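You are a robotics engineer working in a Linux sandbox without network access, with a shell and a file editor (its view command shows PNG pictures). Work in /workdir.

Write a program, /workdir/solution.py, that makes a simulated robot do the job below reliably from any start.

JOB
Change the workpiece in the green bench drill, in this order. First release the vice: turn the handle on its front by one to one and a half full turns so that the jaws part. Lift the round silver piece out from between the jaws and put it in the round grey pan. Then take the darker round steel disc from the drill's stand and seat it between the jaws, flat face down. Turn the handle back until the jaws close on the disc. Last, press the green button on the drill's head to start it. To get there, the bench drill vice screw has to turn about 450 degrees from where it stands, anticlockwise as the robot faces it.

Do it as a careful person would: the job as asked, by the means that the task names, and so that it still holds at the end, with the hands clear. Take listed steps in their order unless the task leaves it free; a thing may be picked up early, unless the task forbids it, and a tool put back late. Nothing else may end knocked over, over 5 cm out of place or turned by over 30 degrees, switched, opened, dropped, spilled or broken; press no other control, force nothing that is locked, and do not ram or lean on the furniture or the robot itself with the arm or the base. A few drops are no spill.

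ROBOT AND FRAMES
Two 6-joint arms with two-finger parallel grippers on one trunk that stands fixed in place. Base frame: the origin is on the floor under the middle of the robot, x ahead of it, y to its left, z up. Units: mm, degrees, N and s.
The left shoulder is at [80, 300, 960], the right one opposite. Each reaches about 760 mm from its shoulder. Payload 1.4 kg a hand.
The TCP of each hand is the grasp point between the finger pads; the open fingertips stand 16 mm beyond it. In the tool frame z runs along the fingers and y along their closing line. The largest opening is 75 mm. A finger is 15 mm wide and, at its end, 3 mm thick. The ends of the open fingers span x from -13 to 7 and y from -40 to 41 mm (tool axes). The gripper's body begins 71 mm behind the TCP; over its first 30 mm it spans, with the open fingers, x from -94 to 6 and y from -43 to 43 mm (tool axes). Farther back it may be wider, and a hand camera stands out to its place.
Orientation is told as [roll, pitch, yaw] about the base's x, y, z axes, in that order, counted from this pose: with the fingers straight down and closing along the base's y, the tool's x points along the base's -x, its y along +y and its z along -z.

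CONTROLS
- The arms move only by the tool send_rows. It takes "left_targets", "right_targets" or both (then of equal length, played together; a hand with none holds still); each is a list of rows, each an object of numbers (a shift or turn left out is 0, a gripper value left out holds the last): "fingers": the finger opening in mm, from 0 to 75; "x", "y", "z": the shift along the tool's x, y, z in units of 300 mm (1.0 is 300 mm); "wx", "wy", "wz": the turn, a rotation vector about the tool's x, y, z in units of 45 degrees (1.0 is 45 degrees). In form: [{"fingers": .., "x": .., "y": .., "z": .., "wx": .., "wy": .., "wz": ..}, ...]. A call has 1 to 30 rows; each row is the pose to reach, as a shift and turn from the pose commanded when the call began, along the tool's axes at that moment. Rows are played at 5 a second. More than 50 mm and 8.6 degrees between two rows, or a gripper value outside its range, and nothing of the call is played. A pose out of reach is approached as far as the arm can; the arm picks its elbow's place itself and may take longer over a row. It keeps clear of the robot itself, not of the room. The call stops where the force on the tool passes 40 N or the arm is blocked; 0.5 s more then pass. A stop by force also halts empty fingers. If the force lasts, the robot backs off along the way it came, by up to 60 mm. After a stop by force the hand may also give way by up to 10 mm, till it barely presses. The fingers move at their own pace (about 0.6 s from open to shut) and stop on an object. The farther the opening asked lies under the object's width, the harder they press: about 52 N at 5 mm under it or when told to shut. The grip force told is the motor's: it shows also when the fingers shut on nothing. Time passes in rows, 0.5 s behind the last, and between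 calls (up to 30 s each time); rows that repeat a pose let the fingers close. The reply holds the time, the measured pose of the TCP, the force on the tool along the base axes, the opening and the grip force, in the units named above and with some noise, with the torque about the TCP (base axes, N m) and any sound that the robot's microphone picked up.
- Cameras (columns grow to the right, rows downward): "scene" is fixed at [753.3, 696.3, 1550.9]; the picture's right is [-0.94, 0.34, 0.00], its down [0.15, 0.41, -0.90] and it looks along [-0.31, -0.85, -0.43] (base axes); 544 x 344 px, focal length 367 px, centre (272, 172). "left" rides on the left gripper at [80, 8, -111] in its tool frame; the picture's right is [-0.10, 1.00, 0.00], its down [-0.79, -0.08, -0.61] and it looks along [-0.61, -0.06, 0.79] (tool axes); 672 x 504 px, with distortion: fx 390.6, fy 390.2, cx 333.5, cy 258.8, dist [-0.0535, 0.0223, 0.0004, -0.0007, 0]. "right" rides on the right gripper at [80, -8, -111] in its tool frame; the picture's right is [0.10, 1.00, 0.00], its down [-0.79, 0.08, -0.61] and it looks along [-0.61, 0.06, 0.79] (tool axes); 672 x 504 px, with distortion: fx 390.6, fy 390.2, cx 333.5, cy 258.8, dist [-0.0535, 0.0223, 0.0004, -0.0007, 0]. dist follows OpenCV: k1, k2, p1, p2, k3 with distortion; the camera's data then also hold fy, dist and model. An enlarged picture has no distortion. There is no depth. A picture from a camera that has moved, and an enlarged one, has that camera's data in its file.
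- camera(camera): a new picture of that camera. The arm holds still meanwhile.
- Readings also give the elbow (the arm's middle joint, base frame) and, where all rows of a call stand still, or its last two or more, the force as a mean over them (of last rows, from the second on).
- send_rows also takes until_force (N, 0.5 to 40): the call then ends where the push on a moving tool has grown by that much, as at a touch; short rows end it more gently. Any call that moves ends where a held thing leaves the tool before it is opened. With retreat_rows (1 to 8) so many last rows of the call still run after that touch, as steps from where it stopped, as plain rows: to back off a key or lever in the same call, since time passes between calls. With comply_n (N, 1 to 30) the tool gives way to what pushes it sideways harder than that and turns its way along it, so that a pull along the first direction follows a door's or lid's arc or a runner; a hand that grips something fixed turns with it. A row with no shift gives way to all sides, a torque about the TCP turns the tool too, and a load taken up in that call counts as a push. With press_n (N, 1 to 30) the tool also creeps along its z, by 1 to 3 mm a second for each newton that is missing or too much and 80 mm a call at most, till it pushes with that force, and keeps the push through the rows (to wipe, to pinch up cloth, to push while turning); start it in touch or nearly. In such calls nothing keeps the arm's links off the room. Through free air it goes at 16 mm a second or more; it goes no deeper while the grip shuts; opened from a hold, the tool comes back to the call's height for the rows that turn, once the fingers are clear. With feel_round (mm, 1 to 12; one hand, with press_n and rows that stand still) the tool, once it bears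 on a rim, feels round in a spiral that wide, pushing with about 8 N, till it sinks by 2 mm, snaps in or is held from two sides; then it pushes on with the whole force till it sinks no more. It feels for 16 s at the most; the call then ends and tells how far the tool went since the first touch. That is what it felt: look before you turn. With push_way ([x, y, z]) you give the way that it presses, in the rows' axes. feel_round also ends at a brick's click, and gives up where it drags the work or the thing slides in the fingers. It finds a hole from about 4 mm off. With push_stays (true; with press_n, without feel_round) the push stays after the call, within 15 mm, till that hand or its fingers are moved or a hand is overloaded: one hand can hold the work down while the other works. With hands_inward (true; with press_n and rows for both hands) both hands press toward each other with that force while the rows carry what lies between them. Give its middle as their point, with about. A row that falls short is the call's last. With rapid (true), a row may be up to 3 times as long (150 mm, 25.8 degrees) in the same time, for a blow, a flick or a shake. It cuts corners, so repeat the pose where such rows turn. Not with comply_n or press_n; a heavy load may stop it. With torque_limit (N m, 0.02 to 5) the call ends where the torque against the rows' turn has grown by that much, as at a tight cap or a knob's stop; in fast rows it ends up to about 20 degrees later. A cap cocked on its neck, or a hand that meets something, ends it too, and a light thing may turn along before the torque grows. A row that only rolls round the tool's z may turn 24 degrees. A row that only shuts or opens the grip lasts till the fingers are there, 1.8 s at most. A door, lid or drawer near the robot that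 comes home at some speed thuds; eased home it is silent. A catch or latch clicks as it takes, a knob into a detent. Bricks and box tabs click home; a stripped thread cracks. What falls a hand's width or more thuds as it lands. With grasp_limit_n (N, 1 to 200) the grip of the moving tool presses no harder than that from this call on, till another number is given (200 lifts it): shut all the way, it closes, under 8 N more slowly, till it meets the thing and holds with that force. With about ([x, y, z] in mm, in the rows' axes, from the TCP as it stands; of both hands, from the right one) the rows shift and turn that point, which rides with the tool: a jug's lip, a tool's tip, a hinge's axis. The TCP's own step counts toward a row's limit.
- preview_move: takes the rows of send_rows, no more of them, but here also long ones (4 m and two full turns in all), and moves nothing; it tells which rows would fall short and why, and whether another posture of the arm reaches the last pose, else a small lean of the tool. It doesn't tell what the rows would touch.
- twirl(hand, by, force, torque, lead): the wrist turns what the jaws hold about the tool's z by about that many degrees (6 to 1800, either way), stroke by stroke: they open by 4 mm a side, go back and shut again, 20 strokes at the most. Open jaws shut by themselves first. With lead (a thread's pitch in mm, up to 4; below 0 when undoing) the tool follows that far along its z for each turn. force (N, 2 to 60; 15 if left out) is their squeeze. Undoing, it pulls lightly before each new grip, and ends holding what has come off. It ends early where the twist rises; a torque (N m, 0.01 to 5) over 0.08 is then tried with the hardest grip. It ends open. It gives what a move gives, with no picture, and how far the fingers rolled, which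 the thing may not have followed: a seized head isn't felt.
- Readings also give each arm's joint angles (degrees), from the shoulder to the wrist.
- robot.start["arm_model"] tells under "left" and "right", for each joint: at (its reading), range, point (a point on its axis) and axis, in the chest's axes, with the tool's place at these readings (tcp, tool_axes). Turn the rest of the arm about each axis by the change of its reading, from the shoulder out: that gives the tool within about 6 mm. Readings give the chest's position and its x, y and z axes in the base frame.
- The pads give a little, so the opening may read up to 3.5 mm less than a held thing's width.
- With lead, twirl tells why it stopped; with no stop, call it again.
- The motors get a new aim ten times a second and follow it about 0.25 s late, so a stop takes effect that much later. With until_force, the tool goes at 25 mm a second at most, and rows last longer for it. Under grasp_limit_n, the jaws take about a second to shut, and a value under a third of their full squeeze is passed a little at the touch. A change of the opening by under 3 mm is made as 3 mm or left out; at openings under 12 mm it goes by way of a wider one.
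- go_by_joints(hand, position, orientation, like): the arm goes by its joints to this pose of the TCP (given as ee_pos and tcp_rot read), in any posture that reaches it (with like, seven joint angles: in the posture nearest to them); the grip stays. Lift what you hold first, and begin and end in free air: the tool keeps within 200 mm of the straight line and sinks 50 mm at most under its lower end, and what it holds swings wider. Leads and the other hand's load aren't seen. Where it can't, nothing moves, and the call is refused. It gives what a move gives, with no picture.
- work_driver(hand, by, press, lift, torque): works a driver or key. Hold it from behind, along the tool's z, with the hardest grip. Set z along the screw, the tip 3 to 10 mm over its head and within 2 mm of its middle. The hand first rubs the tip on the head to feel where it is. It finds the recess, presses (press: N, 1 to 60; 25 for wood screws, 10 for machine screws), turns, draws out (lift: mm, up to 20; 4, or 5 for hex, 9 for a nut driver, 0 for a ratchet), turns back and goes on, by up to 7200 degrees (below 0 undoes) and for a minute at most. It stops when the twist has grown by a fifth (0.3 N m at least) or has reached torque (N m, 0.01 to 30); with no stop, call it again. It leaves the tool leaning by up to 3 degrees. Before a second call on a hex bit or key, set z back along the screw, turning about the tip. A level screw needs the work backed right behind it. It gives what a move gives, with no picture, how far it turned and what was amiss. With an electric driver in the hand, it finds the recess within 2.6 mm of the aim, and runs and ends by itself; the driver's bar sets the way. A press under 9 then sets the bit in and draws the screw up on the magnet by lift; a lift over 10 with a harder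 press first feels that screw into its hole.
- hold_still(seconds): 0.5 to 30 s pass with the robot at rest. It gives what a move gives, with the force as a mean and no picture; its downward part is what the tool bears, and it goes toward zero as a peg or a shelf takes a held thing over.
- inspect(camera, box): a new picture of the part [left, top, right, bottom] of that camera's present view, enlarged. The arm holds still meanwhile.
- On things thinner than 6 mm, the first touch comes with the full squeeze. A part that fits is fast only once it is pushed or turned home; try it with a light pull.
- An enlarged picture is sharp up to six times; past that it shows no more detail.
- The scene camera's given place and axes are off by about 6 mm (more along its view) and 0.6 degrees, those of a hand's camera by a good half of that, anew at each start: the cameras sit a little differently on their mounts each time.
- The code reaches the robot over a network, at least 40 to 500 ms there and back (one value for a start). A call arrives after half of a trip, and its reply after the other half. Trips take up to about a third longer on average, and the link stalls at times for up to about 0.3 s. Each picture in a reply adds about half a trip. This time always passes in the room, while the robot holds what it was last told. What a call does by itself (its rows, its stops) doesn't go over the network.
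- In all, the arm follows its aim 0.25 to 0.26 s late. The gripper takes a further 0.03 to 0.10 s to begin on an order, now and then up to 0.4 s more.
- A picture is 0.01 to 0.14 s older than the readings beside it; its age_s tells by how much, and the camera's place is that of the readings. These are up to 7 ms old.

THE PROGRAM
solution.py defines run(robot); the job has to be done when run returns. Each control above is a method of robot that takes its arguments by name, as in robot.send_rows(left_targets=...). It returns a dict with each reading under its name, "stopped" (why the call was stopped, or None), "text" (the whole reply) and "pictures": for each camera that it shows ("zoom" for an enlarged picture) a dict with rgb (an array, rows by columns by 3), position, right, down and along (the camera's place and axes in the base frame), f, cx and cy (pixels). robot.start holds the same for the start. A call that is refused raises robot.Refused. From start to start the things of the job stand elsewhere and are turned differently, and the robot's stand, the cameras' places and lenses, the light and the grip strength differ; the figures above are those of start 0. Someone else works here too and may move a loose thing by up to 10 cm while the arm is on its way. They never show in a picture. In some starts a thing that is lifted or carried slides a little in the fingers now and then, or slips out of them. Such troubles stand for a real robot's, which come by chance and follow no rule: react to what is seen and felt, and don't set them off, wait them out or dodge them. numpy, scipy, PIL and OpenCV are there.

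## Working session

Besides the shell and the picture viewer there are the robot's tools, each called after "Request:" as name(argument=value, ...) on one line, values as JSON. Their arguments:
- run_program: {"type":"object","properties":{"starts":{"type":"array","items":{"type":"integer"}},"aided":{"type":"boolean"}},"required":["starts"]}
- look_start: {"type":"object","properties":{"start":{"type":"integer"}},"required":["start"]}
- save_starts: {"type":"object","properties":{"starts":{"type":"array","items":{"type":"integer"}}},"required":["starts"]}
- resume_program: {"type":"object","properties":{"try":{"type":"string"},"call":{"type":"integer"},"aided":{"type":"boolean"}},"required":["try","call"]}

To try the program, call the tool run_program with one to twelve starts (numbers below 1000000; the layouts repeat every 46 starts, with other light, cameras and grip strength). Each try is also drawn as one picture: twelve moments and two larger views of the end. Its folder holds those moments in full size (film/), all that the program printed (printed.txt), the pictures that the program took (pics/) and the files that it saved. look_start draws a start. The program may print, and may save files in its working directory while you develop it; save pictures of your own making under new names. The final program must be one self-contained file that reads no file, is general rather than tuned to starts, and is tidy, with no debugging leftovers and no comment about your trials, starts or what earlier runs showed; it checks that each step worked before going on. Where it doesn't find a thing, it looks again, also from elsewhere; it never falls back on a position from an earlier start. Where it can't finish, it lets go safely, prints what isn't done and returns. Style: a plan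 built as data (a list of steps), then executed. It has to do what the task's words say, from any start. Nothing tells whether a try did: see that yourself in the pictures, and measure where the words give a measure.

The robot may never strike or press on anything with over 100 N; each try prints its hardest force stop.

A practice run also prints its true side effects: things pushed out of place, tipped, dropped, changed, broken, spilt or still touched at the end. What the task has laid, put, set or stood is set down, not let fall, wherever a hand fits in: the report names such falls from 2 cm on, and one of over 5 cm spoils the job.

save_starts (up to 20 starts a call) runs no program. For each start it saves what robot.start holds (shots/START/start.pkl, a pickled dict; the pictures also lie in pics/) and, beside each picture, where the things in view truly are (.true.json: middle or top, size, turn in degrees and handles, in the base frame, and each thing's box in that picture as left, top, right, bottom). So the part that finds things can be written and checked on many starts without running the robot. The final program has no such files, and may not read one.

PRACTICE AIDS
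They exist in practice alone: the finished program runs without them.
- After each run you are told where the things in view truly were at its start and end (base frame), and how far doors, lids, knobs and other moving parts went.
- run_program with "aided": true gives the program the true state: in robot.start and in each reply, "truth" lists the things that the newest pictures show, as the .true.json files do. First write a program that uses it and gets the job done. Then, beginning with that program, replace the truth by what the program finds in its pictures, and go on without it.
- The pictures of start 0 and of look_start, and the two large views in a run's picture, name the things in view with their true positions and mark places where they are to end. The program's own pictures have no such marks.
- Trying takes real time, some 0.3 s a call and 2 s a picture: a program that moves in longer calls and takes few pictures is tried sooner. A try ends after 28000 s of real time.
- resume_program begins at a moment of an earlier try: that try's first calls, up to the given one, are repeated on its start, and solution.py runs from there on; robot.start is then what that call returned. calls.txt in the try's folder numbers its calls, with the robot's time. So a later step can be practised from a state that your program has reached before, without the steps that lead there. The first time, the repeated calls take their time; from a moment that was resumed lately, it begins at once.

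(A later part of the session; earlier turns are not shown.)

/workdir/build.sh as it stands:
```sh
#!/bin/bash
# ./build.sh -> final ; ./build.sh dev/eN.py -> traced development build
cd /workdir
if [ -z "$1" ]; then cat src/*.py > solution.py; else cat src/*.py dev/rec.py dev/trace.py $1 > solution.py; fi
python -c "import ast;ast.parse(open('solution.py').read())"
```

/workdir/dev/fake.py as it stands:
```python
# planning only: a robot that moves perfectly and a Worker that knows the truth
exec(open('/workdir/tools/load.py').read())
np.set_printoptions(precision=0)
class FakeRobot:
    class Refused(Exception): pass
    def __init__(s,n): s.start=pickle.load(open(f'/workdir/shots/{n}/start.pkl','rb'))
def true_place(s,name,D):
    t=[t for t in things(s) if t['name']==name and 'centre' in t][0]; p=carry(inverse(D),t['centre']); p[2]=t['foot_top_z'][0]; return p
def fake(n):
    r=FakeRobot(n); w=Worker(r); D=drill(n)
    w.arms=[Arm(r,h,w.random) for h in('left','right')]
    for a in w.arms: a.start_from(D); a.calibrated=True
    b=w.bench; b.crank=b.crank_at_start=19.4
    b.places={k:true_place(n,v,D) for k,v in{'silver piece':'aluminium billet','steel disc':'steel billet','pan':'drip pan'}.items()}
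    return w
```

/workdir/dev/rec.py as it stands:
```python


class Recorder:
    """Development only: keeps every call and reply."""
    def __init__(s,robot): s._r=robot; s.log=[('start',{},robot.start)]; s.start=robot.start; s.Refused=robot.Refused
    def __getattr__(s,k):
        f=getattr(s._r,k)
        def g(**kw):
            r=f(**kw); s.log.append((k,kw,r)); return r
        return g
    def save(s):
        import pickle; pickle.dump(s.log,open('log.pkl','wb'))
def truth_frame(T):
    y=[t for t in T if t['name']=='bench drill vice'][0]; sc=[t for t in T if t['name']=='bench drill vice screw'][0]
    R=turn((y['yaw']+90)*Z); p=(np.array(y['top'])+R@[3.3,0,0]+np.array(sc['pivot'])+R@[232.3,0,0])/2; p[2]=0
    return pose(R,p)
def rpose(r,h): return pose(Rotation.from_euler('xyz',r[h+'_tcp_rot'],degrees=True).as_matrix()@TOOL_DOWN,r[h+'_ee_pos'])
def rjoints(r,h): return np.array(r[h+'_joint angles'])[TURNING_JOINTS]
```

```bash
cd /workdir && export OMP_NUM_THREADS=1 && (timeout 550 python dev/mock.py 34 5 pan 3 > /tmp/m1.txt 2>&1 & timeout 550 python dev/mock.py slip 2 8 disc 0 > /tmp/m2.txt 2>&1; wait; cat /tmp/m1.txt /tmp/m2.txt)
```

```text
34 {'silver': 'pan', 'steel ': 'jaws'} most 461 gap 40.0 started True calls 203 looks 45 worst (1.8, 82) cpu 42 ['+', '+', '+', '+']
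5 {'silver': 'pan', 'steel ': 'jaws'} most 431 gap 40.1 started True calls 203 looks 49 worst (13.1, 118) cpu 118 ['+', '+', '-+', '+']
3 {'silver': 'pan', 'steel ': 'jaws'} most 463 gap 40.0 started True calls 209 looks 49 worst (14.1, 90) cpu 37 ['+', '   moved pan [-225.  -88.  770.] to [-251. -168.  770.]', '+', 'setback: the pan is not seen where it was', '+', '+', '+']
2 {'silver': 'pan', 'steel ': 'jaws'} most 462 gap 40.1 started True calls 214 looks 49 worst (13.9, 126) cpu 48 ['+', '+', '+', '+']
8 {'silver': 'pan', 'steel ': 'jaws'} most 448 gap 40.0 started True calls 217 looks 48 worst (9.5, 95) cpu 73 ['+', '-+', '+', '+']
0 {'silver': 'pan', 'steel ': 'jaws'} most 459 gap 40.0 started True calls 223 looks 48 worst (13.7, 93) cpu 101 ['   moved steel disc [-323.  -28.  770.] to [-252.   36.  770.]', '+', '-+', '+', '+']
```

```bash
cd /workdir && ./build.sh && cp solution.py /workdir/dev/final_a.py && md5sum solution.py
```

```text
9a664dfde05dba528d421fefae86bafb  solution.py
```

Request:
run_program(starts=[230,231,234,235,237,247,249,257,258,261,264,269])

```text
start 230: the program ran to its end; ended at 496 s after 258 calls; force stops 0; side effects: none; picture: runs/031_start230/film.png
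truly, at the start (base frame, mm): bench drill vice screw middle [522.0, -3.0, 908.0], turned to 450.0 degrees (shut -2700.0, open 4095.0); aluminium billet middle [727.0, -78.0, 924.0], turned -180.0 degrees; drip pan top [488.0, -125.0, 774.0], turned -108.0 degrees; steel billet middle [416.0, 6.0, 780.0], turned -53.0 degrees; bench drill vice top [726.0, -77.0, 910.0], turned -110.0 degrees; bench drill start button middle [683.0, -38.0, 1240.0], slid to -0.0 (shut 0.0, open 4.0); drip pan middle [488.0, -125.0, 790.0], turned -108.0 degrees; bench drill vice jaw middle [636.0, -45.0, 908.0], slid to 5.0 (shut -30.0, open 46.0); bench drill spindle middle [729.0, -79.0, 1093.0], turned to 0.0 degrees (shut 0.0, open 360.0)
truly, at the end (base frame, mm): bench drill vice screw middle [523.0, -2.0, 905.0], turned to 713.9 degrees (shut -2700.0, open 4095.0); aluminium billet middle [498.0, -119.0, 788.0], turned -139.0 degrees; drip pan top [488.0, -125.0, 774.0], turned -108.0 degrees; steel billet middle [729.0, -80.0, 920.0], turned -54.0 degrees; bench drill vice top [726.0, -77.0, 910.0], turned -110.0 degrees; bench drill start button middle [683.0, -38.0, 1240.0], slid to -0.0 (shut 0.0, open 4.0); drip pan middle [488.0, -125.0, 790.0], turned -108.0 degrees; bench drill vice jaw middle [638.0, -46.0, 908.0], slid to 7.9 (shut -30.0, open 46.0); bench drill spindle middle [729.0, -79.0, 1093.0], turned to 76325.3 degrees (shut 0.0, open 360.0)
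truly, parts that move: bench drill vice screw turns from -2700 (shut) to 4095 (open) degrees: 450 at the start, -4.4 to 714 on the way, 713.9 at the end; bench drill start button slides from 0 (shut) to 4 (open) mm: -0 at the start, -0 to 2.9 on the way, -0 at the end; bench drill vice jaw slides from -30 (shut) to 46 (open) mm: 5 at the start, 0 to 7.9 on the way, 7.9 at the end; bench drill spindle turns from 0 (shut) to 360 (open) degrees: 0 at the start, 0 to 76325.3 on the way, 76325.3 at the end; bench drill stop button slides from 0 (shut) to 4 (open) mm: -0 at the start, -0 to -0 on the way, -0 at the end; bench drill feed lever turns from 0 (shut) to 140 (open) degrees: -0 at the start, -0 to -0 on the way, -0 at the end; bench drill quill slides from 0 (shut) to 85 (open) mm: -0 at the start, -0 to -0 on the way, -0 at the end
done: find the drill and the things around it
done: release the vice
setback: the right arm was stopped: stopped in row 5 (right hand): the held thing left the tool; the commanded pose is now the measured one
done: put the silver piece in the pan
done: seat the steel disc between the jaws
done: close the jaws on the disc
done: start the drill
done: draw the hands back

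start 231: the program ran to its end; ended at 453 s after 252 calls; force stops 0; side effects: none; picture: runs/031_start231/film.png
truly, at the start (base frame, mm): bench drill vice screw middle [513.0, 14.0, 908.0], turned to 450.0 degrees (shut -2700.0, open 4095.0); aluminium billet middle [718.0, 90.0, 924.0], turned 131.0 degrees; drip pan top [542.0, -67.0, 774.0], turned 108.0 degrees; steel billet middle [352.0, 37.0, 780.0], turned 92.0 degrees; bench drill vice top [709.0, 105.0, 910.0], turned -65.0 degrees; bench drill start button middle [651.0, 102.0, 1240.0], slid to -0.0 (shut 0.0, open 4.0); drip pan middle [542.0, -67.0, 790.0], turned 108.0 degrees; bench drill vice jaw middle [623.0, 64.0, 908.0], slid to 5.0 (shut -30.0, open 46.0); bench drill spindle middle [713.0, 106.0, 1093.0], turned to 0.0 degrees (shut 0.0, open 360.0)
truly, at the end (base frame, mm): bench drill vice screw middle [512.0, 15.0, 905.0], turned to 713.2 degrees (shut -2700.0, open 4095.0); aluminium billet middle [545.0, -63.0, 788.0], turned 176.0 degrees; drip pan top [542.0, -67.0, 774.0], turned 108.0 degrees; steel billet middle [712.0, 108.0, 920.0], turned 62.0 degrees; bench drill vice top [709.0, 105.0, 910.0], turned -65.0 degrees; bench drill start button middle [651.0, 102.0, 1240.0], slid to -0.0 (shut 0.0, open 4.0); drip pan middle [542.0, -67.0, 790.0], turned 108.0 degrees; bench drill vice jaw middle [625.0, 66.0, 908.0], slid to 7.9 (shut -30.0, open 46.0); bench drill spindle middle [713.0, 106.0, 1093.0], turned to 72310.1 degrees (shut 0.0, open 360.0)
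truly, parts that move: bench drill vice screw turns from -2700 (shut) to 4095 (open) degrees: 450 at the start, -2 to 713.2 on the way, 713.2 at the end; bench drill start button slides from 0 (shut) to 4 (open) mm: -0 at the start, -0 to 2.9 on the way, -0 at the end; bench drill vice jaw slides from -30 (shut) to 46 (open) mm: 5 at the start, -0 to 7.9 on the way, 7.9 at the end; bench drill spindle turns from 0 (shut) to 360 (open) degrees: 0 at the start, 0 to 72310.1 on the way, 72310.1 at the end; bench drill quill slides from 0 (shut) to 85 (open) mm: -0 at the start, -0 to -0 on the way, 0 at the end; bench drill stop button slides from 0 (shut) to 4 (open) mm: -0 at the start, -0 to -0 on the way, -0 at the end; bench drill feed lever turns from 0 (shut) to 140 (open) degrees: -0 at the start, -0 to -0 on the way, -0 at the end
done: find the drill and the things around it
done: release the vice
done: put the silver piece in the pan
done: seat the steel disc between the jaws
done: close the jaws on the disc
done: start the drill
done: draw the hands back

start 234: the program ran to its end; ended at 495 s after 266 calls; force stops 0; side effects: none; picture: runs/031_start234/film.png
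truly, at the start (base frame, mm): bench drill vice screw middle [472.0, -3.0, 908.0], turned to 450.0 degrees (shut -2700.0, open 4095.0); aluminium billet middle [677.0, -78.0, 924.0], turned -180.0 degrees; drip pan top [445.0, -68.0, 774.0], turned 18.0 degrees; steel billet middle [478.0, 90.0, 780.0], turned 132.0 degrees; bench drill vice top [676.0, -77.0, 910.0], turned -110.0 degrees; bench drill start button middle [633.0, -38.0, 1240.0], slid to -0.0 (shut 0.0, open 4.0); drip pan middle [445.0, -68.0, 790.0], turned 18.0 degrees; bench drill vice jaw middle [586.0, -45.0, 908.0], slid to 5.0 (shut -30.0, open 46.0); bench drill spindle middle [679.0, -79.0, 1093.0], turned to 0.0 degrees (shut 0.0, open 360.0)
truly, at the end (base frame, mm): bench drill vice screw middle [473.0, -2.0, 905.0], turned to 713.1 degrees (shut -2700.0, open 4095.0); aluminium billet middle [451.0, -65.0, 788.0], turned -104.0 degrees; drip pan top [445.0, -68.0, 774.0], turned 18.0 degrees; steel billet middle [680.0, -77.0, 920.0], turned 163.0 degrees; bench drill vice top [676.0, -77.0, 910.0], turned -110.0 degrees; bench drill start button middle [633.0, -38.0, 1240.0], slid to -0.0 (shut 0.0, open 4.0); drip pan middle [445.0, -68.0, 790.0], turned 18.0 degrees; bench drill vice jaw middle [588.0, -46.0, 908.0], slid to 7.9 (shut -30.0, open 46.0); bench drill spindle middle [679.0, -79.0, 1093.0], turned to 80810.9 degrees (shut 0.0, open 360.0)
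truly, parts that move: bench drill vice screw turns from -2700 (shut) to 4095 (open) degrees: 450 at the start, -1.3 to 713.1 on the way, 713.1 at the end; bench drill start button slides from 0 (shut) to 4 (open) mm: -0 at the start, -0 to 2.9 on the way, -0 at the end; bench drill vice jaw slides from -30 (shut) to 46 (open) mm: 5 at the start, 0 to 7.9 on the way, 7.9 at the end; bench drill spindle turns from 0 (shut) to 360 (open) degrees: 0 at the start, 0 to 80810.9 on the way, 80810.9 at the end; bench drill stop button slides from 0 (shut) to 4 (open) mm: -0 at the start, -0 to -0 on the way, -0 at the end; bench drill quill slides from 0 (shut) to 85 (open) mm: -0 at the start, -0 to -0 on the way, 0 at the end; bench drill feed lever turns from 0 (shut) to 140 (open) degrees: -0 at the start, -0 to -0 on the way, -0 at the end
done: find the drill and the things around it
done: release the vice
done: put the silver piece in the pan
done: seat the steel disc between the jaws
done: close the jaws on the disc
done: start the drill
done: draw the hands back

start 235: the program ran to its end; ended at 585 s after 279 calls; force stops 0; side effects: none; picture: runs/031_start235/film.png
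truly, at the start (base frame, mm): bench drill vice screw middle [472.0, 47.0, 908.0], turned to 450.0 degrees (shut -2700.0, open 4095.0); aluminium billet middle [677.0, -28.0, 924.0], turned -180.0 degrees; drip pan top [472.0, -69.0, 774.0], turned -39.0 degrees; steel billet middle [463.0, 70.0, 780.0], turned 135.0 degrees; bench drill vice top [676.0, -27.0, 910.0], turned -110.0 degrees; bench drill start button middle [633.0, 12.0, 1240.0], slid to -0.0 (shut 0.0, open 4.0); drip pan middle [472.0, -69.0, 790.0], turned -39.0 degrees; bench drill vice jaw middle [586.0, 5.0, 908.0], slid to 5.0 (shut -30.0, open 46.0); bench drill spindle middle [679.0, -29.0, 1093.0], turned to 0.0 degrees (shut 0.0, open 360.0)
truly, at the end (base frame, mm): bench drill vice screw middle [473.0, 48.0, 905.0], turned to 712.8 degrees (shut -2700.0, open 4095.0); aluminium billet middle [477.0, -67.0, 788.0], turned -166.0 degrees; drip pan top [472.0, -69.0, 774.0], turned -39.0 degrees; steel billet middle [680.0, -27.0, 920.0], turned 137.0 degrees; bench drill vice top [676.0, -27.0, 910.0], turned -110.0 degrees; bench drill start button middle [633.0, 12.0, 1240.0], slid to -0.0 (shut 0.0, open 4.0); drip pan middle [472.0, -69.0, 790.0], turned -39.0 degrees; bench drill vice jaw middle [588.0, 4.0, 908.0], slid to 7.9 (shut -30.0, open 46.0); bench drill spindle middle [679.0, -29.0, 1093.0], turned to 84809.3 degrees (shut 0.0, open 360.0)
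truly, parts that move: bench drill vice screw turns from -2700 (shut) to 4095 (open) degrees: 450 at the start, -1.4 to 712.8 on the way, 712.8 at the end; bench drill start button slides from 0 (shut) to 4 (open) mm: -0 at the start, -0 to 2.8 on the way, -0 at the end; bench drill vice jaw slides from -30 (shut) to 46 (open) mm: 5 at the start, -0 to 7.9 on the way, 7.9 at the end; bench drill spindle turns from 0 (shut) to 360 (open) degrees: 0 at the start, 0 to 84809.3 on the way, 84809.3 at the end; bench drill stop button slides from 0 (shut) to 4 (open) mm: -0 at the start, -0 to -0 on the way, -0 at the end; bench drill feed lever turns from 0 (shut) to 140 (open) degrees: -0 at the start, -0 to -0 on the way, -0 at the end; bench drill quill slides from 0 (shut) to 85 (open) mm: -0 at the start, -0 to -0 on the way, 0 at the end
done: find the drill and the things around it
done: release the vice
done: put the silver piece in the pan
done: seat the steel disc between the jaws
done: close the jaws on the disc
done: start the drill
done: draw the hands back

start 237: the program ran to its end; ended at 484 s after 279 calls; force stops 0; side effects: none; picture: runs/031_start237/film.png
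truly, at the start (base frame, mm): bench drill vice screw middle [572.0, -53.0, 908.0], turned to 450.0 degrees (shut -2700.0, open 4095.0); aluminium billet middle [777.0, -128.0, 924.0], turned -180.0 degrees; drip pan top [505.0, -117.0, 774.0], turned 165.0 degrees; steel billet middle [635.0, 76.0, 780.0], turned 59.0 degrees; bench drill vice top [776.0, -127.0, 910.0], turned -110.0 degrees; bench drill start button middle [733.0, -88.0, 1240.0], slid to -0.0 (shut 0.0, open 4.0); drip pan middle [505.0, -117.0, 790.0], turned 165.0 degrees; bench drill vice jaw middle [686.0, -95.0, 908.0], slid to 5.0 (shut -30.0, open 46.0)
truly, at the end (base frame, mm): bench drill vice screw middle [573.0, -52.0, 905.0], turned to 713.0 degrees (shut -2700.0, open 4095.0); aluminium billet middle [513.0, -114.0, 788.0], turned -176.0 degrees; drip pan top [505.0, -117.0, 774.0], turned 165.0 degrees; steel billet middle [779.0, -128.0, 920.0], turned 70.0 degrees; bench drill vice top [776.0, -127.0, 910.0], turned -110.0 degrees; bench drill start button middle [733.0, -88.0, 1240.0], slid to -0.0 (shut 0.0, open 4.0); drip pan middle [505.0, -117.0, 790.0], turned 165.0 degrees; bench drill vice jaw middle [688.0, -96.0, 908.0], slid to 7.9 (shut -30.0, open 46.0)
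truly, parts that move: bench drill vice screw turns from -2700 (shut) to 4095 (open) degrees: 450 at the start, -0 to 713 on the way, 713 at the end; bench drill start button slides from 0 (shut) to 4 (open) mm: -0 at the start, -0 to 2.5 on the way, -0 at the end; bench drill vice jaw slides from -30 (shut) to 46 (open) mm: 5 at the start, 0 to 7.9 on the way, 7.9 at the end; bench drill spindle turns from 0 (shut) to 360 (open) degrees: 0 at the start, 0 to 24682 on the way, 24682 at the end; bench drill quill slides from 0 (shut) to 85 (open) mm: -0 at the start, -0 to -0 on the way, 0 at the end; bench drill feed lever turns from 0 (shut) to 140 (open) degrees: -0 at the start, -0 to -0 on the way, -0 at the end; bench drill stop button slides from 0 (shut) to 4 (open) mm: -0 at the start, -0 to -0 on the way, -0 at the end
done: find the drill and the things around it
done: release the vice
done: put the silver piece in the pan
done: seat the steel disc between the jaws
done: close the jaws on the disc
done: start the drill
done: draw the hands back

start 247: the program ran to its end; ended at 622 s after 291 calls; force stops 0; side effects: none; picture: runs/031_start247/film.png
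truly, at the start (base frame, mm): bench drill vice screw middle [603.0, -78.0, 908.0], turned to 450.0 degrees (shut -2700.0, open 4095.0); aluminium billet middle [678.0, 127.0, 924.0], turned -90.0 degrees; drip pan top [695.0, -160.0, 774.0], turned -31.0 degrees; steel billet middle [547.0, -23.0, 780.0], turned -38.0 degrees; bench drill vice top [677.0, 126.0, 910.0], turned -20.0 degrees; bench drill start button middle [638.0, 83.0, 1240.0], slid to -0.0 (shut 0.0, open 4.0); drip pan middle [695.0, -160.0, 790.0], turned -31.0 degrees; bench drill vice jaw middle [645.0, 36.0, 908.0], slid to 5.0 (shut -30.0, open 46.0); bench drill spindle middle [679.0, 129.0, 1093.0], turned to 0.0 degrees (shut 0.0, open 360.0); bench drill quill middle [679.0, 129.0, 1175.0], slid to -0.0 (shut 0.0, open 85.0)
truly, at the end (base frame, mm): bench drill vice screw middle [602.0, -77.0, 905.0], turned to 711.7 degrees (shut -2700.0, open 4095.0); aluminium billet middle [698.0, -160.0, 788.0], turned -74.0 degrees; drip pan top [695.0, -160.0, 774.0], turned -31.0 degrees; steel billet middle [677.0, 130.0, 920.0], turned 9.0 degrees; bench drill vice top [677.0, 126.0, 910.0], turned -20.0 degrees; bench drill start button middle [638.0, 83.0, 1240.0], slid to -0.0 (shut 0.0, open 4.0); drip pan middle [695.0, -160.0, 790.0], turned -31.0 degrees; bench drill vice jaw middle [646.0, 38.0, 908.0], slid to 7.9 (shut -30.0, open 46.0); bench drill spindle middle [679.0, 129.0, 1093.0], turned to 106078.2 degrees (shut 0.0, open 360.0); bench drill quill middle [679.0, 129.0, 1175.0], slid to 0.0 (shut 0.0, open 85.0)
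truly, parts that move: bench drill vice screw turns from -2700 (shut) to 4095 (open) degrees: 450 at the start, -1 to 712.1 on the way, 711.7 at the end; bench drill start button slides from 0 (shut) to 4 (open) mm: -0 at the start, -0 to 2.6 on the way, -0 at the end; bench drill vice jaw slides from -30 (shut) to 46 (open) mm: 5 at the start, 0 to 7.9 on the way, 7.9 at the end; bench drill spindle turns from 0 (shut) to 360 (open) degrees: 0 at the start, 0 to 106078 on the way, 106078 at the end; bench drill quill slides from 0 (shut) to 85 (open) mm: -0 at the start, -0 to -0 on the way, 0 at the end; bench drill stop button slides from 0 (shut) to 4 (open) mm: -0 at the start, -0 to -0 on the way, -0 at the end; bench drill feed lever turns from 0 (shut) to 140 (open) degrees: -0 at the start, -0 to -0 on the way, -0 at the end
done: find the drill and the things around it
done: release the vice
done: put the silver piece in the pan
done: seat the steel disc between the jaws
done: close the jaws on the disc
done: start the drill
done: draw the hands back

start 249: the program ran to its end; ended at 493 s after 288 calls; force stops 0; side effects: none; picture: runs/031_start249/film.png
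truly, at the start (base frame, mm): bench drill vice screw middle [572.0, 47.0, 908.0], turned to 450.0 degrees (shut -2700.0, open 4095.0); aluminium billet middle [777.0, -28.0, 924.0], turned -180.0 degrees; drip pan top [574.0, -21.0, 774.0], turned -94.0 degrees; steel billet middle [458.0, 82.0, 780.0], turned 155.0 degrees; bench drill vice top [776.0, -27.0, 910.0], turned -110.0 degrees; bench drill start button middle [733.0, 12.0, 1240.0], slid to -0.0 (shut 0.0, open 4.0); drip pan middle [574.0, -21.0, 790.0], turned -94.0 degrees; bench drill vice jaw middle [686.0, 5.0, 908.0], slid to 5.0 (shut -30.0, open 46.0)
truly, at the end (base frame, mm): bench drill vice screw middle [573.0, 48.0, 905.0], turned to 712.0 degrees (shut -2700.0, open 4095.0); aluminium billet middle [578.0, -16.0, 788.0], turned -149.0 degrees; drip pan top [574.0, -21.0, 774.0], turned -94.0 degrees; steel billet middle [780.0, -26.0, 920.0], turned 129.0 degrees; bench drill vice top [776.0, -27.0, 910.0], turned -110.0 degrees; bench drill start button middle [733.0, 12.0, 1240.0], slid to -0.0 (shut 0.0, open 4.0); drip pan middle [574.0, -21.0, 790.0], turned -94.0 degrees; bench drill vice jaw middle [688.0, 4.0, 908.0], slid to 7.9 (shut -30.0, open 46.0)
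truly, parts that move: bench drill vice screw turns from -2700 (shut) to 4095 (open) degrees: 450 at the start, -2.9 to 712.1 on the way, 712 at the end; bench drill start button slides from 0 (shut) to 4 (open) mm: -0 at the start, -0 to 2.7 on the way, -0 at the end; bench drill vice jaw slides from -30 (shut) to 46 (open) mm: 5 at the start, -0 to 7.9 on the way, 7.9 at the end; bench drill spindle turns from 0 (shut) to 360 (open) degrees: 0 at the start, 0 to 20683.6 on the way, 20683.6 at the end; bench drill stop button slides from 0 (shut) to 4 (open) mm: -0 at the start, -0 to -0 on the way, -0 at the end; bench drill quill slides from 0 (shut) to 85 (open) mm: -0 at the start, -0 to -0 on the way, 0 at the end; bench drill feed lever turns from 0 (shut) to 140 (open) degrees: -0 at the start, -0 to -0 on the way, -0 at the end
done: find the drill and the things around it
done: release the vice
done: put the silver piece in the pan
setback: the fingers missed the steel disc
done: seat the steel disc between the jaws
done: close the jaws on the disc
done: start the drill
done: draw the hands back

start 257: the program ran to its end; ended at 557 s after 286 calls; force stops 0; side effects: none; picture: runs/031_start257/film.png
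truly, at the start (base frame, mm): bench drill vice screw middle [522.0, 47.0, 908.0], turned to 450.0 degrees (shut -2700.0, open 4095.0); aluminium billet middle [735.0, -11.0, 924.0], turned 1.0 degrees; steel billet middle [451.0, 172.0, 780.0], turned -15.0 degrees; bench drill vice top [726.0, -27.0, 910.0], turned -110.0 degrees; bench drill start button middle [683.0, 12.0, 1240.0], slid to -0.0 (shut 0.0, open 4.0); drip pan middle [442.0, -41.0, 790.0], turned 13.0 degrees; bench drill vice jaw middle [636.0, 5.0, 908.0], slid to 5.0 (shut -30.0, open 46.0)
truly, at the end (base frame, mm): bench drill vice screw middle [523.0, 48.0, 905.0], turned to 712.9 degrees (shut -2700.0, open 4095.0); aluminium billet middle [452.0, -39.0, 788.0], turned -30.0 degrees; steel billet middle [728.0, -33.0, 920.0], turned 39.0 degrees; bench drill vice top [726.0, -27.0, 910.0], turned -110.0 degrees; bench drill start button middle [683.0, 12.0, 1240.0], slid to -0.0 (shut 0.0, open 4.0); drip pan middle [442.0, -41.0, 790.0], turned 13.0 degrees; bench drill vice jaw middle [638.0, 4.0, 908.0], slid to 7.9 (shut -30.0, open 46.0)
truly, parts that move: bench drill vice screw turns from -2700 (shut) to 4095 (open) degrees: 450 at the start, -1.8 to 712.9 on the way, 712.9 at the end; bench drill start button slides from 0 (shut) to 4 (open) mm: -0 at the start, -0 to 2.9 on the way, -0 at the end; bench drill vice jaw slides from -30 (shut) to 46 (open) mm: 5 at the start, -0 to 7.9 on the way, 7.9 at the end; bench drill spindle turns from 0 (shut) to 360 (open) degrees: 0 at the start, 0 to 23724.4 on the way, 23724.4 at the end; bench drill stop button slides from 0 (shut) to 4 (open) mm: -0 at the start, -0 to -0 on the way, -0 at the end; bench drill quill slides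 from 0 (shut) to 85 (open) mm: -0 at the start, -0 to -0 on the way, 0 at the end; bench drill feed lever turns from 0 (shut) to 140 (open) degrees: -0 at the start, -0 to -0 on the way, -0 at the end
done: find the drill and the things around it
done: release the vice
done: put the silver piece in the pan
setback: the right arm was stopped: stopped in row 3 (right hand): the held thing left the tool; the commanded pose is now the measured one
done: seat the steel disc between the jaws
done: close the jaws on the disc
done: start the drill
done: draw the hands back

start 258: the program ran to its end; ended at 541 s after 276 calls; force stops 0; side effects: none; picture: runs/031_start258/film.png
truly, at the start (base frame, mm): bench drill vice screw middle [522.0, -53.0, 908.0], turned to 450.0 degrees (shut -2700.0, open 4095.0); aluminium billet middle [727.0, -128.0, 924.0], turned -180.0 degrees; drip pan top [422.0, -114.0, 774.0], turned -1.0 degrees; steel billet middle [546.0, 9.0, 780.0], turned 57.0 degrees; bench drill vice top [726.0, -127.0, 910.0], turned -110.0 degrees; bench drill start button middle [683.0, -88.0, 1240.0], slid to -0.0 (shut 0.0, open 4.0); drip pan middle [422.0, -114.0, 790.0], turned -1.0 degrees; bench drill vice jaw middle [636.0, -95.0, 908.0], slid to 5.0 (shut -30.0, open 46.0); bench drill spindle middle [729.0, -129.0, 1093.0], turned to 0.0 degrees (shut 0.0, open 360.0)
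truly, at the end (base frame, mm): bench drill vice screw middle [523.0, -52.0, 905.0], turned to 712.6 degrees (shut -2700.0, open 4095.0); aluminium billet middle [430.0, -109.0, 788.0], turned -180.0 degrees; drip pan top [422.0, -114.0, 774.0], turned -1.0 degrees; steel billet middle [729.0, -128.0, 920.0], turned 104.0 degrees; bench drill vice top [726.0, -127.0, 910.0], turned -110.0 degrees; bench drill start button middle [683.0, -88.0, 1240.0], slid to -0.0 (shut 0.0, open 4.0); drip pan middle [422.0, -114.0, 790.0], turned -1.0 degrees; bench drill vice jaw middle [638.0, -96.0, 908.0], slid to 7.9 (shut -30.0, open 46.0); bench drill spindle middle [729.0, -129.0, 1093.0], turned to 72041.3 degrees (shut 0.0, open 360.0)
truly, parts that move: bench drill vice screw turns from -2700 (shut) to 4095 (open) degrees: 450 at the start, 1.2 to 712.6 on the way, 712.6 at the end; bench drill start button slides from 0 (shut) to 4 (open) mm: -0 at the start, -0 to 3.1 on the way, -0 at the end; bench drill vice jaw slides from -30 (shut) to 46 (open) mm: 5 at the start, 0 to 7.9 on the way, 7.9 at the end; bench drill spindle turns from 0 (shut) to 360 (open) degrees: 0 at the start, 0 to 72041.3 on the way, 72041.3 at the end; bench drill stop button slides from 0 (shut) to 4 (open) mm: -0 at the start, -0 to -0 on the way, -0 at the end; bench drill quill slides from 0 (shut) to 85 (open) mm: -0 at the start, -0 to -0 on the way, 0 at the end; bench drill feed lever turns from 0 (shut) to 140 (open) degrees: -0 at the start, -0 to -0 on the way, -0 at the end
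done: find the drill and the things around it
done: release the vice
done: put the silver piece in the pan
done: seat the steel disc between the jaws
done: close the jaws on the disc
done: start the drill
done: draw the hands back

start 261: the program ran to its end; ended at 511 s after 270 calls; force stops 0; side effects: none; picture: runs/031_start261/film.png
truly, at the start (base frame, mm): bench drill vice screw middle [503.0, 22.0, 908.0], turned to 450.0 degrees (shut -2700.0, open 4095.0); aluminium billet middle [578.0, 227.0, 924.0], turned -90.0 degrees; drip pan top [608.0, -45.0, 774.0], turned -173.0 degrees; steel billet middle [442.0, 97.0, 780.0], turned 17.0 degrees; bench drill vice top [577.0, 226.0, 910.0], turned -20.0 degrees; bench drill start button middle [538.0, 183.0, 1240.0], slid to -0.0 (shut 0.0, open 4.0); bench drill vice jaw middle [545.0, 136.0, 908.0], slid to 5.0 (shut -30.0, open 46.0); bench drill spindle middle [579.0, 229.0, 1093.0], turned to 0.0 degrees (shut 0.0, open 360.0); drip pan middle [608.0, -45.0, 790.0], turned -173.0 degrees; bench drill quill middle [579.0, 229.0, 1175.0], slid to -0.0 (shut 0.0, open 85.0); bench drill stop button middle [580.0, 167.0, 1240.0], slid to -0.0 (shut 0.0, open 4.0)
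truly, at the end (base frame, mm): bench drill vice screw middle [502.0, 23.0, 905.0], turned to 713.1 degrees (shut -2700.0, open 4095.0); aluminium billet middle [611.0, -45.0, 788.0], turned -97.0 degrees; drip pan top [608.0, -45.0, 774.0], turned -173.0 degrees; steel billet middle [582.0, 228.0, 920.0], turned 42.0 degrees; bench drill vice top [577.0, 226.0, 910.0], turned -20.0 degrees; bench drill start button middle [538.0, 183.0, 1240.0], slid to -0.0 (shut 0.0, open 4.0); bench drill vice jaw middle [546.0, 138.0, 908.0], slid to 7.9 (shut -30.0, open 46.0); bench drill spindle middle [579.0, 229.0, 1093.0], turned to 69437.3 degrees (shut 0.0, open 360.0); drip pan middle [608.0, -45.0, 790.0], turned -173.0 degrees; bench drill quill middle [579.0, 229.0, 1175.0], slid to 0.0 (shut 0.0, open 85.0); bench drill stop button middle [580.0, 167.0, 1240.0], slid to -0.0 (shut 0.0, open 4.0)
truly, parts that move: bench drill vice screw turns from -2700 (shut) to 4095 (open) degrees: 450 at the start, -0.4 to 713.1 on the way, 713.1 at the end; bench drill start button slides from 0 (shut) to 4 (open) mm: -0 at the start, -0 to 2.5 on the way, -0 at the end; bench drill vice jaw slides from -30 (shut) to 46 (open) mm: 5 at the start, 0 to 7.9 on the way, 7.9 at the end; bench drill spindle turns from 0 (shut) to 360 (open) degrees: 0 at the start, 0 to 69437.3 on the way, 69437.3 at the end; bench drill quill slides from 0 (shut) to 85 (open) mm: -0 at the start, -0 to -0 on the way, 0 at the end; bench drill stop button slides from 0 (shut) to 4 (open) mm: -0 at the start, -0 to -0 on the way, -0 at the end; bench drill feed lever turns from 0 (shut) to 140 (open) degrees: -0 at the start, -0 to -0 on the way, -0 at the end
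done: find the drill and the things around it
done: release the vice
done: put the silver piece in the pan
done: seat the steel disc between the jaws
done: close the jaws on the disc
done: start the drill
done: draw the hands back

start 264: the program ran to its end; ended at 483 s after 273 calls; force stops 0; side effects: none; picture: runs/031_start264/film.png
truly, at the start (base frame, mm): bench drill vice screw middle [522.0, -3.0, 908.0], turned to 450.0 degrees (shut -2700.0, open 4095.0); aluminium billet middle [727.0, -78.0, 924.0], turned -180.0 degrees; drip pan top [520.0, -65.0, 774.0], turned 13.0 degrees; steel billet middle [392.0, 10.0, 780.0], turned 139.0 degrees; bench drill vice top [726.0, -77.0, 910.0], turned -110.0 degrees; bench drill start button middle [683.0, -38.0, 1240.0], slid to -0.0 (shut 0.0, open 4.0); drip pan middle [520.0, -65.0, 790.0], turned 13.0 degrees; bench drill vice jaw middle [636.0, -45.0, 908.0], slid to 5.0 (shut -30.0, open 46.0)
truly, at the end (base frame, mm): bench drill vice screw middle [523.0, -2.0, 905.0], turned to 714.7 degrees (shut -2700.0, open 4095.0); aluminium billet middle [519.0, -69.0, 788.0], turned -135.0 degrees; drip pan top [520.0, -65.0, 774.0], turned 13.0 degrees; steel billet middle [729.0, -79.0, 920.0], turned 158.0 degrees; bench drill vice top [726.0, -77.0, 910.0], turned -110.0 degrees; bench drill start button middle [683.0, -38.0, 1240.0], slid to -0.0 (shut 0.0, open 4.0); drip pan middle [520.0, -65.0, 790.0], turned 13.0 degrees; bench drill vice jaw middle [638.0, -46.0, 908.0], slid to 7.9 (shut -30.0, open 46.0); bench drill spindle middle [729.0, -79.0, 1093.0], turned to 77568.5 degrees (shut 0.0, open 360.0)
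truly, parts that move: bench drill vice screw turns from -2700 (shut) to 4095 (open) degrees: 450 at the start, -3.7 to 714.7 on the way, 714.7 at the end; bench drill start button slides from 0 (shut) to 4 (open) mm: -0 at the start, -0 to 2.6 on the way, -0 at the end; bench drill vice jaw slides from -30 (shut) to 46 (open) mm: 5 at the start, -0 to 7.9 on the way, 7.9 at the end; bench drill spindle turns from 0 (shut) to 360 (open) degrees: 0 at the start, 0 to 77568.5 on the way, 77568.5 at the end; bench drill quill slides from 0 (shut) to 85 (open) mm: -0 at the start, -0 to -0 on the way, 0 at the end; bench drill feed lever turns from 0 (shut) to 140 (open) degrees: -0 at the start, -0 to -0 on the way, -0 at the end; bench drill stop button slides from 0 (shut) to 4 (open) mm: -0 at the start, -0 to -0 on the way, -0 at the end
done: find the drill and the things around it
done: release the vice
done: put the silver piece in the pan
setback: the fingers missed the steel disc
done: seat the steel disc between the jaws
done: close the jaws on the disc
done: start the drill
done: draw the hands back

start 269: the program ran to its end; ended at 449 s after 264 calls; force stops 0; side effects: none; picture: runs/031_start269/film.png
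truly, at the start (base frame, mm): bench drill vice screw middle [579.0, -18.0, 908.0], turned to 450.0 degrees (shut -2700.0, open 4095.0); aluminium billet middle [671.0, -216.0, 924.0], turned 135.0 degrees; drip pan top [527.0, -80.0, 774.0], turned -49.0 degrees; steel billet middle [615.0, 129.0, 780.0], turned -86.0 degrees; bench drill vice top [670.0, -214.0, 910.0], turned -155.0 degrees; bench drill start button middle [668.0, -156.0, 1240.0], slid to -0.0 (shut 0.0, open 4.0); drip pan middle [527.0, -80.0, 790.0], turned -49.0 degrees; bench drill vice jaw middle [630.0, -128.0, 908.0], slid to 5.0 (shut -30.0, open 46.0); bench drill spindle middle [672.0, -218.0, 1093.0], turned to 0.0 degrees (shut 0.0, open 360.0); bench drill quill middle [672.0, -218.0, 1175.0], slid to -0.0 (shut 0.0, open 85.0); bench drill stop button middle [627.0, -175.0, 1240.0], slid to -0.0 (shut 0.0, open 4.0); bench drill feed lever middle [584.0, -255.0, 1283.0], turned to -0.0 degrees (shut 0.0, open 140.0)
truly, at the end (base frame, mm): bench drill vice screw middle [580.0, -17.0, 905.0], turned to 711.5 degrees (shut -2700.0, open 4095.0); aluminium billet middle [531.0, -79.0, 788.0], turned 165.0 degrees; drip pan top [527.0, -80.0, 774.0], turned -49.0 degrees; steel billet middle [673.0, -217.0, 920.0], turned -12.0 degrees; bench drill vice top [670.0, -214.0, 910.0], turned -155.0 degrees; bench drill start button middle [668.0, -156.0, 1240.0], slid to -0.0 (shut 0.0, open 4.0); drip pan middle [527.0, -80.0, 790.0], turned -49.0 degrees; bench drill vice jaw middle [631.0, -130.0, 908.0], slid to 7.9 (shut -30.0, open 46.0); bench drill spindle middle [672.0, -218.0, 1093.0], turned to 105876.6 degrees (shut 0.0, open 360.0); bench drill quill middle [672.0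, -218.0, 1175.0], slid to 0.0 (shut 0.0, open 85.0); bench drill stop button middle [627.0, -175.0, 1240.0], slid to -0.0 (shut 0.0, open 4.0); bench drill feed lever middle [584.0, -255.0, 1283.0], turned to -0.0 degrees (shut 0.0, open 140.0)
truly, parts that move: bench drill vice screw turns from -2700 (shut) to 4095 (open) degrees: 450 at the start, 0.5 to 711.5 on the way, 711.5 at the end; bench drill start button slides from 0 (shut) to 4 (open) mm: -0 at the start, -0 to 3.2 on the way, -0 at the end; bench drill vice jaw slides from -30 (shut) to 46 (open) mm: 5 at the start, 0 to 7.9 on the way, 7.9 at the end; bench drill spindle turns from 0 (shut) to 360 (open) degrees: 0 at the start, 0 to 105877 on the way, 105877 at the end; bench drill quill slides from 0 (shut) to 85 (open) mm: -0 at the start, -0 to -0 on the way, 0 at the end; bench drill stop button slides from 0 (shut) to 4 (open) mm: -0 at the start, -0 to -0 on the way, -0 at the end; bench drill feed lever turns from 0 (shut) to 140 (open) degrees: -0 at the start, -0 to -0 on the way, -0 at the end
done: find the drill and the things around it
done: release the vice
done: put the silver piece in the pan
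done: seat the steel disc between the jaws
done: close the jaws on the disc
done: start the drill
done: draw the hands back
```

View /workdir/runs/031_start257/film.png

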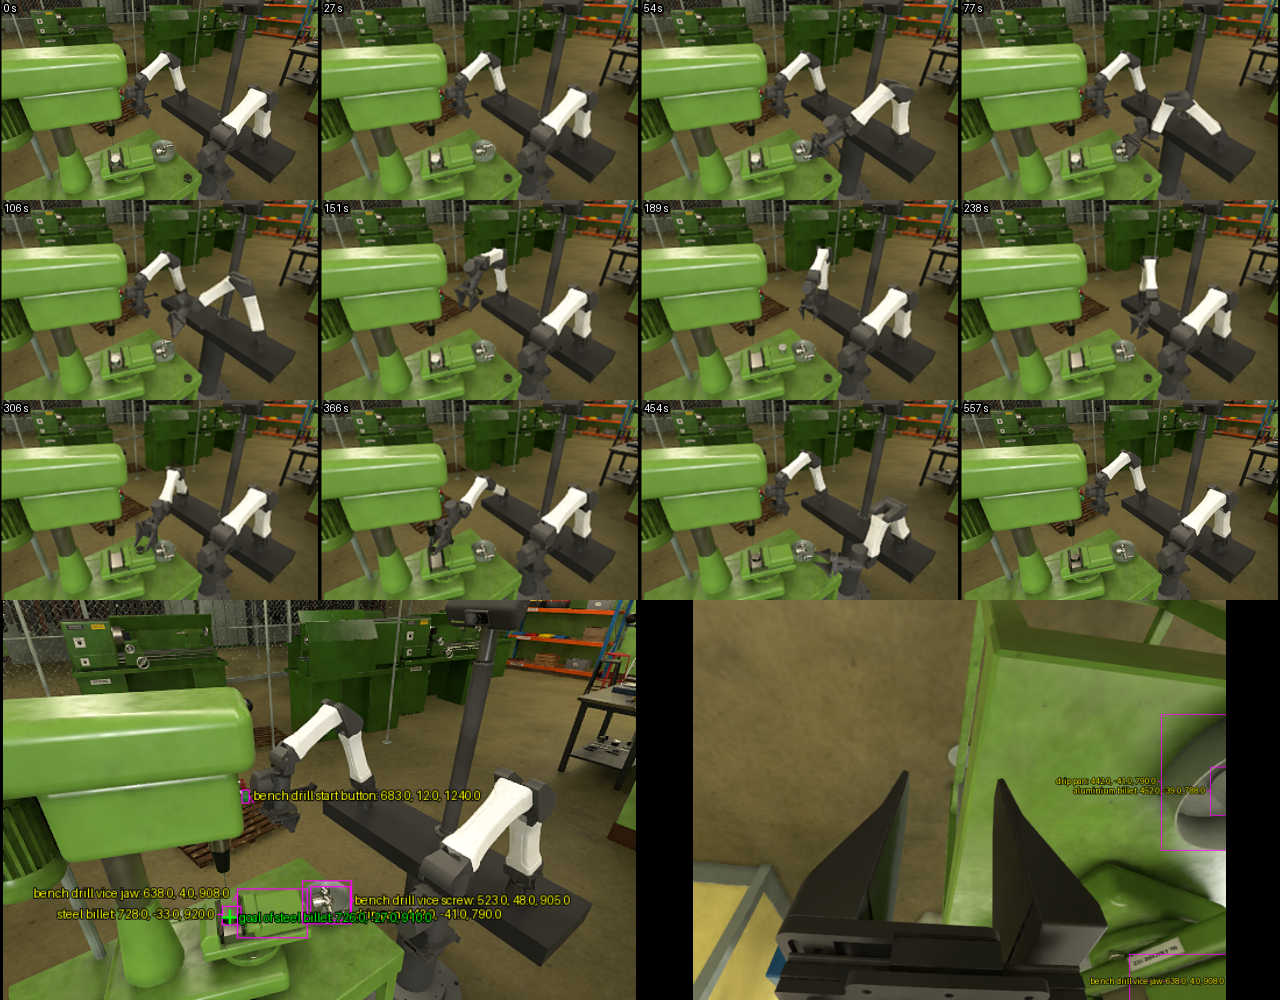

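```bash
cd /workdir; ls runs/031_start257 runs/031_start257/pics | head -80 | tr '\n' ' '; for s in 230 257; do grep -n -i "left the tool" runs/031_start$s/calls.txt | cut -c1-300; done; sed -n 1,4p runs/031_start257/calls.txt | cut -c1-200
```

```text
runs/031_start257: calls.txt film film.png pics printed.txt solution.py  runs/031_start257/pics: 000_left.json 000_left.png 000_right.json 000_right.png 000_scene.json 000_scene.png 001_zoom.json 001_zoom.png 004_left.json 004_left.png 008_right.json 008_right.png 012_left.json 012_left.png 015_zoom.json 015_zoom.png 017_right.json 017_right.png 023_left.json 023_left.png 038_left.json 038_left.png 041_left.json 041_left.png 058_left.json 058_left.png 062_left.json 062_left.png 077_left.json 077_left.png 081_right.json 081_right.png 083_right.json 083_right.png 087_right.json 087_right.png 090_right.json 090_right.png 093_right.json 093_right.png 104_right.json 104_right.png 114_right.json 114_right.png 116_right.json 116_right.png 119_right.json 119_right.png 123_right.json 123_right.png 134_right.json 134_right.png 139_right.json 139_right.png 147_right.json 147_right.png 150_left.json 150_left.png 154_left.json 154_left.png 156_left.json 156_left.png 167_left.json 167_left.png 175_left.json 175_left.png 178_right.json 178_right.png 182_right.json 182_right.png 195_right.json 1 5.8 s inspect
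2 10.0 s send_rows
3 10.2 s camera
4 13.8 s send_rows
```

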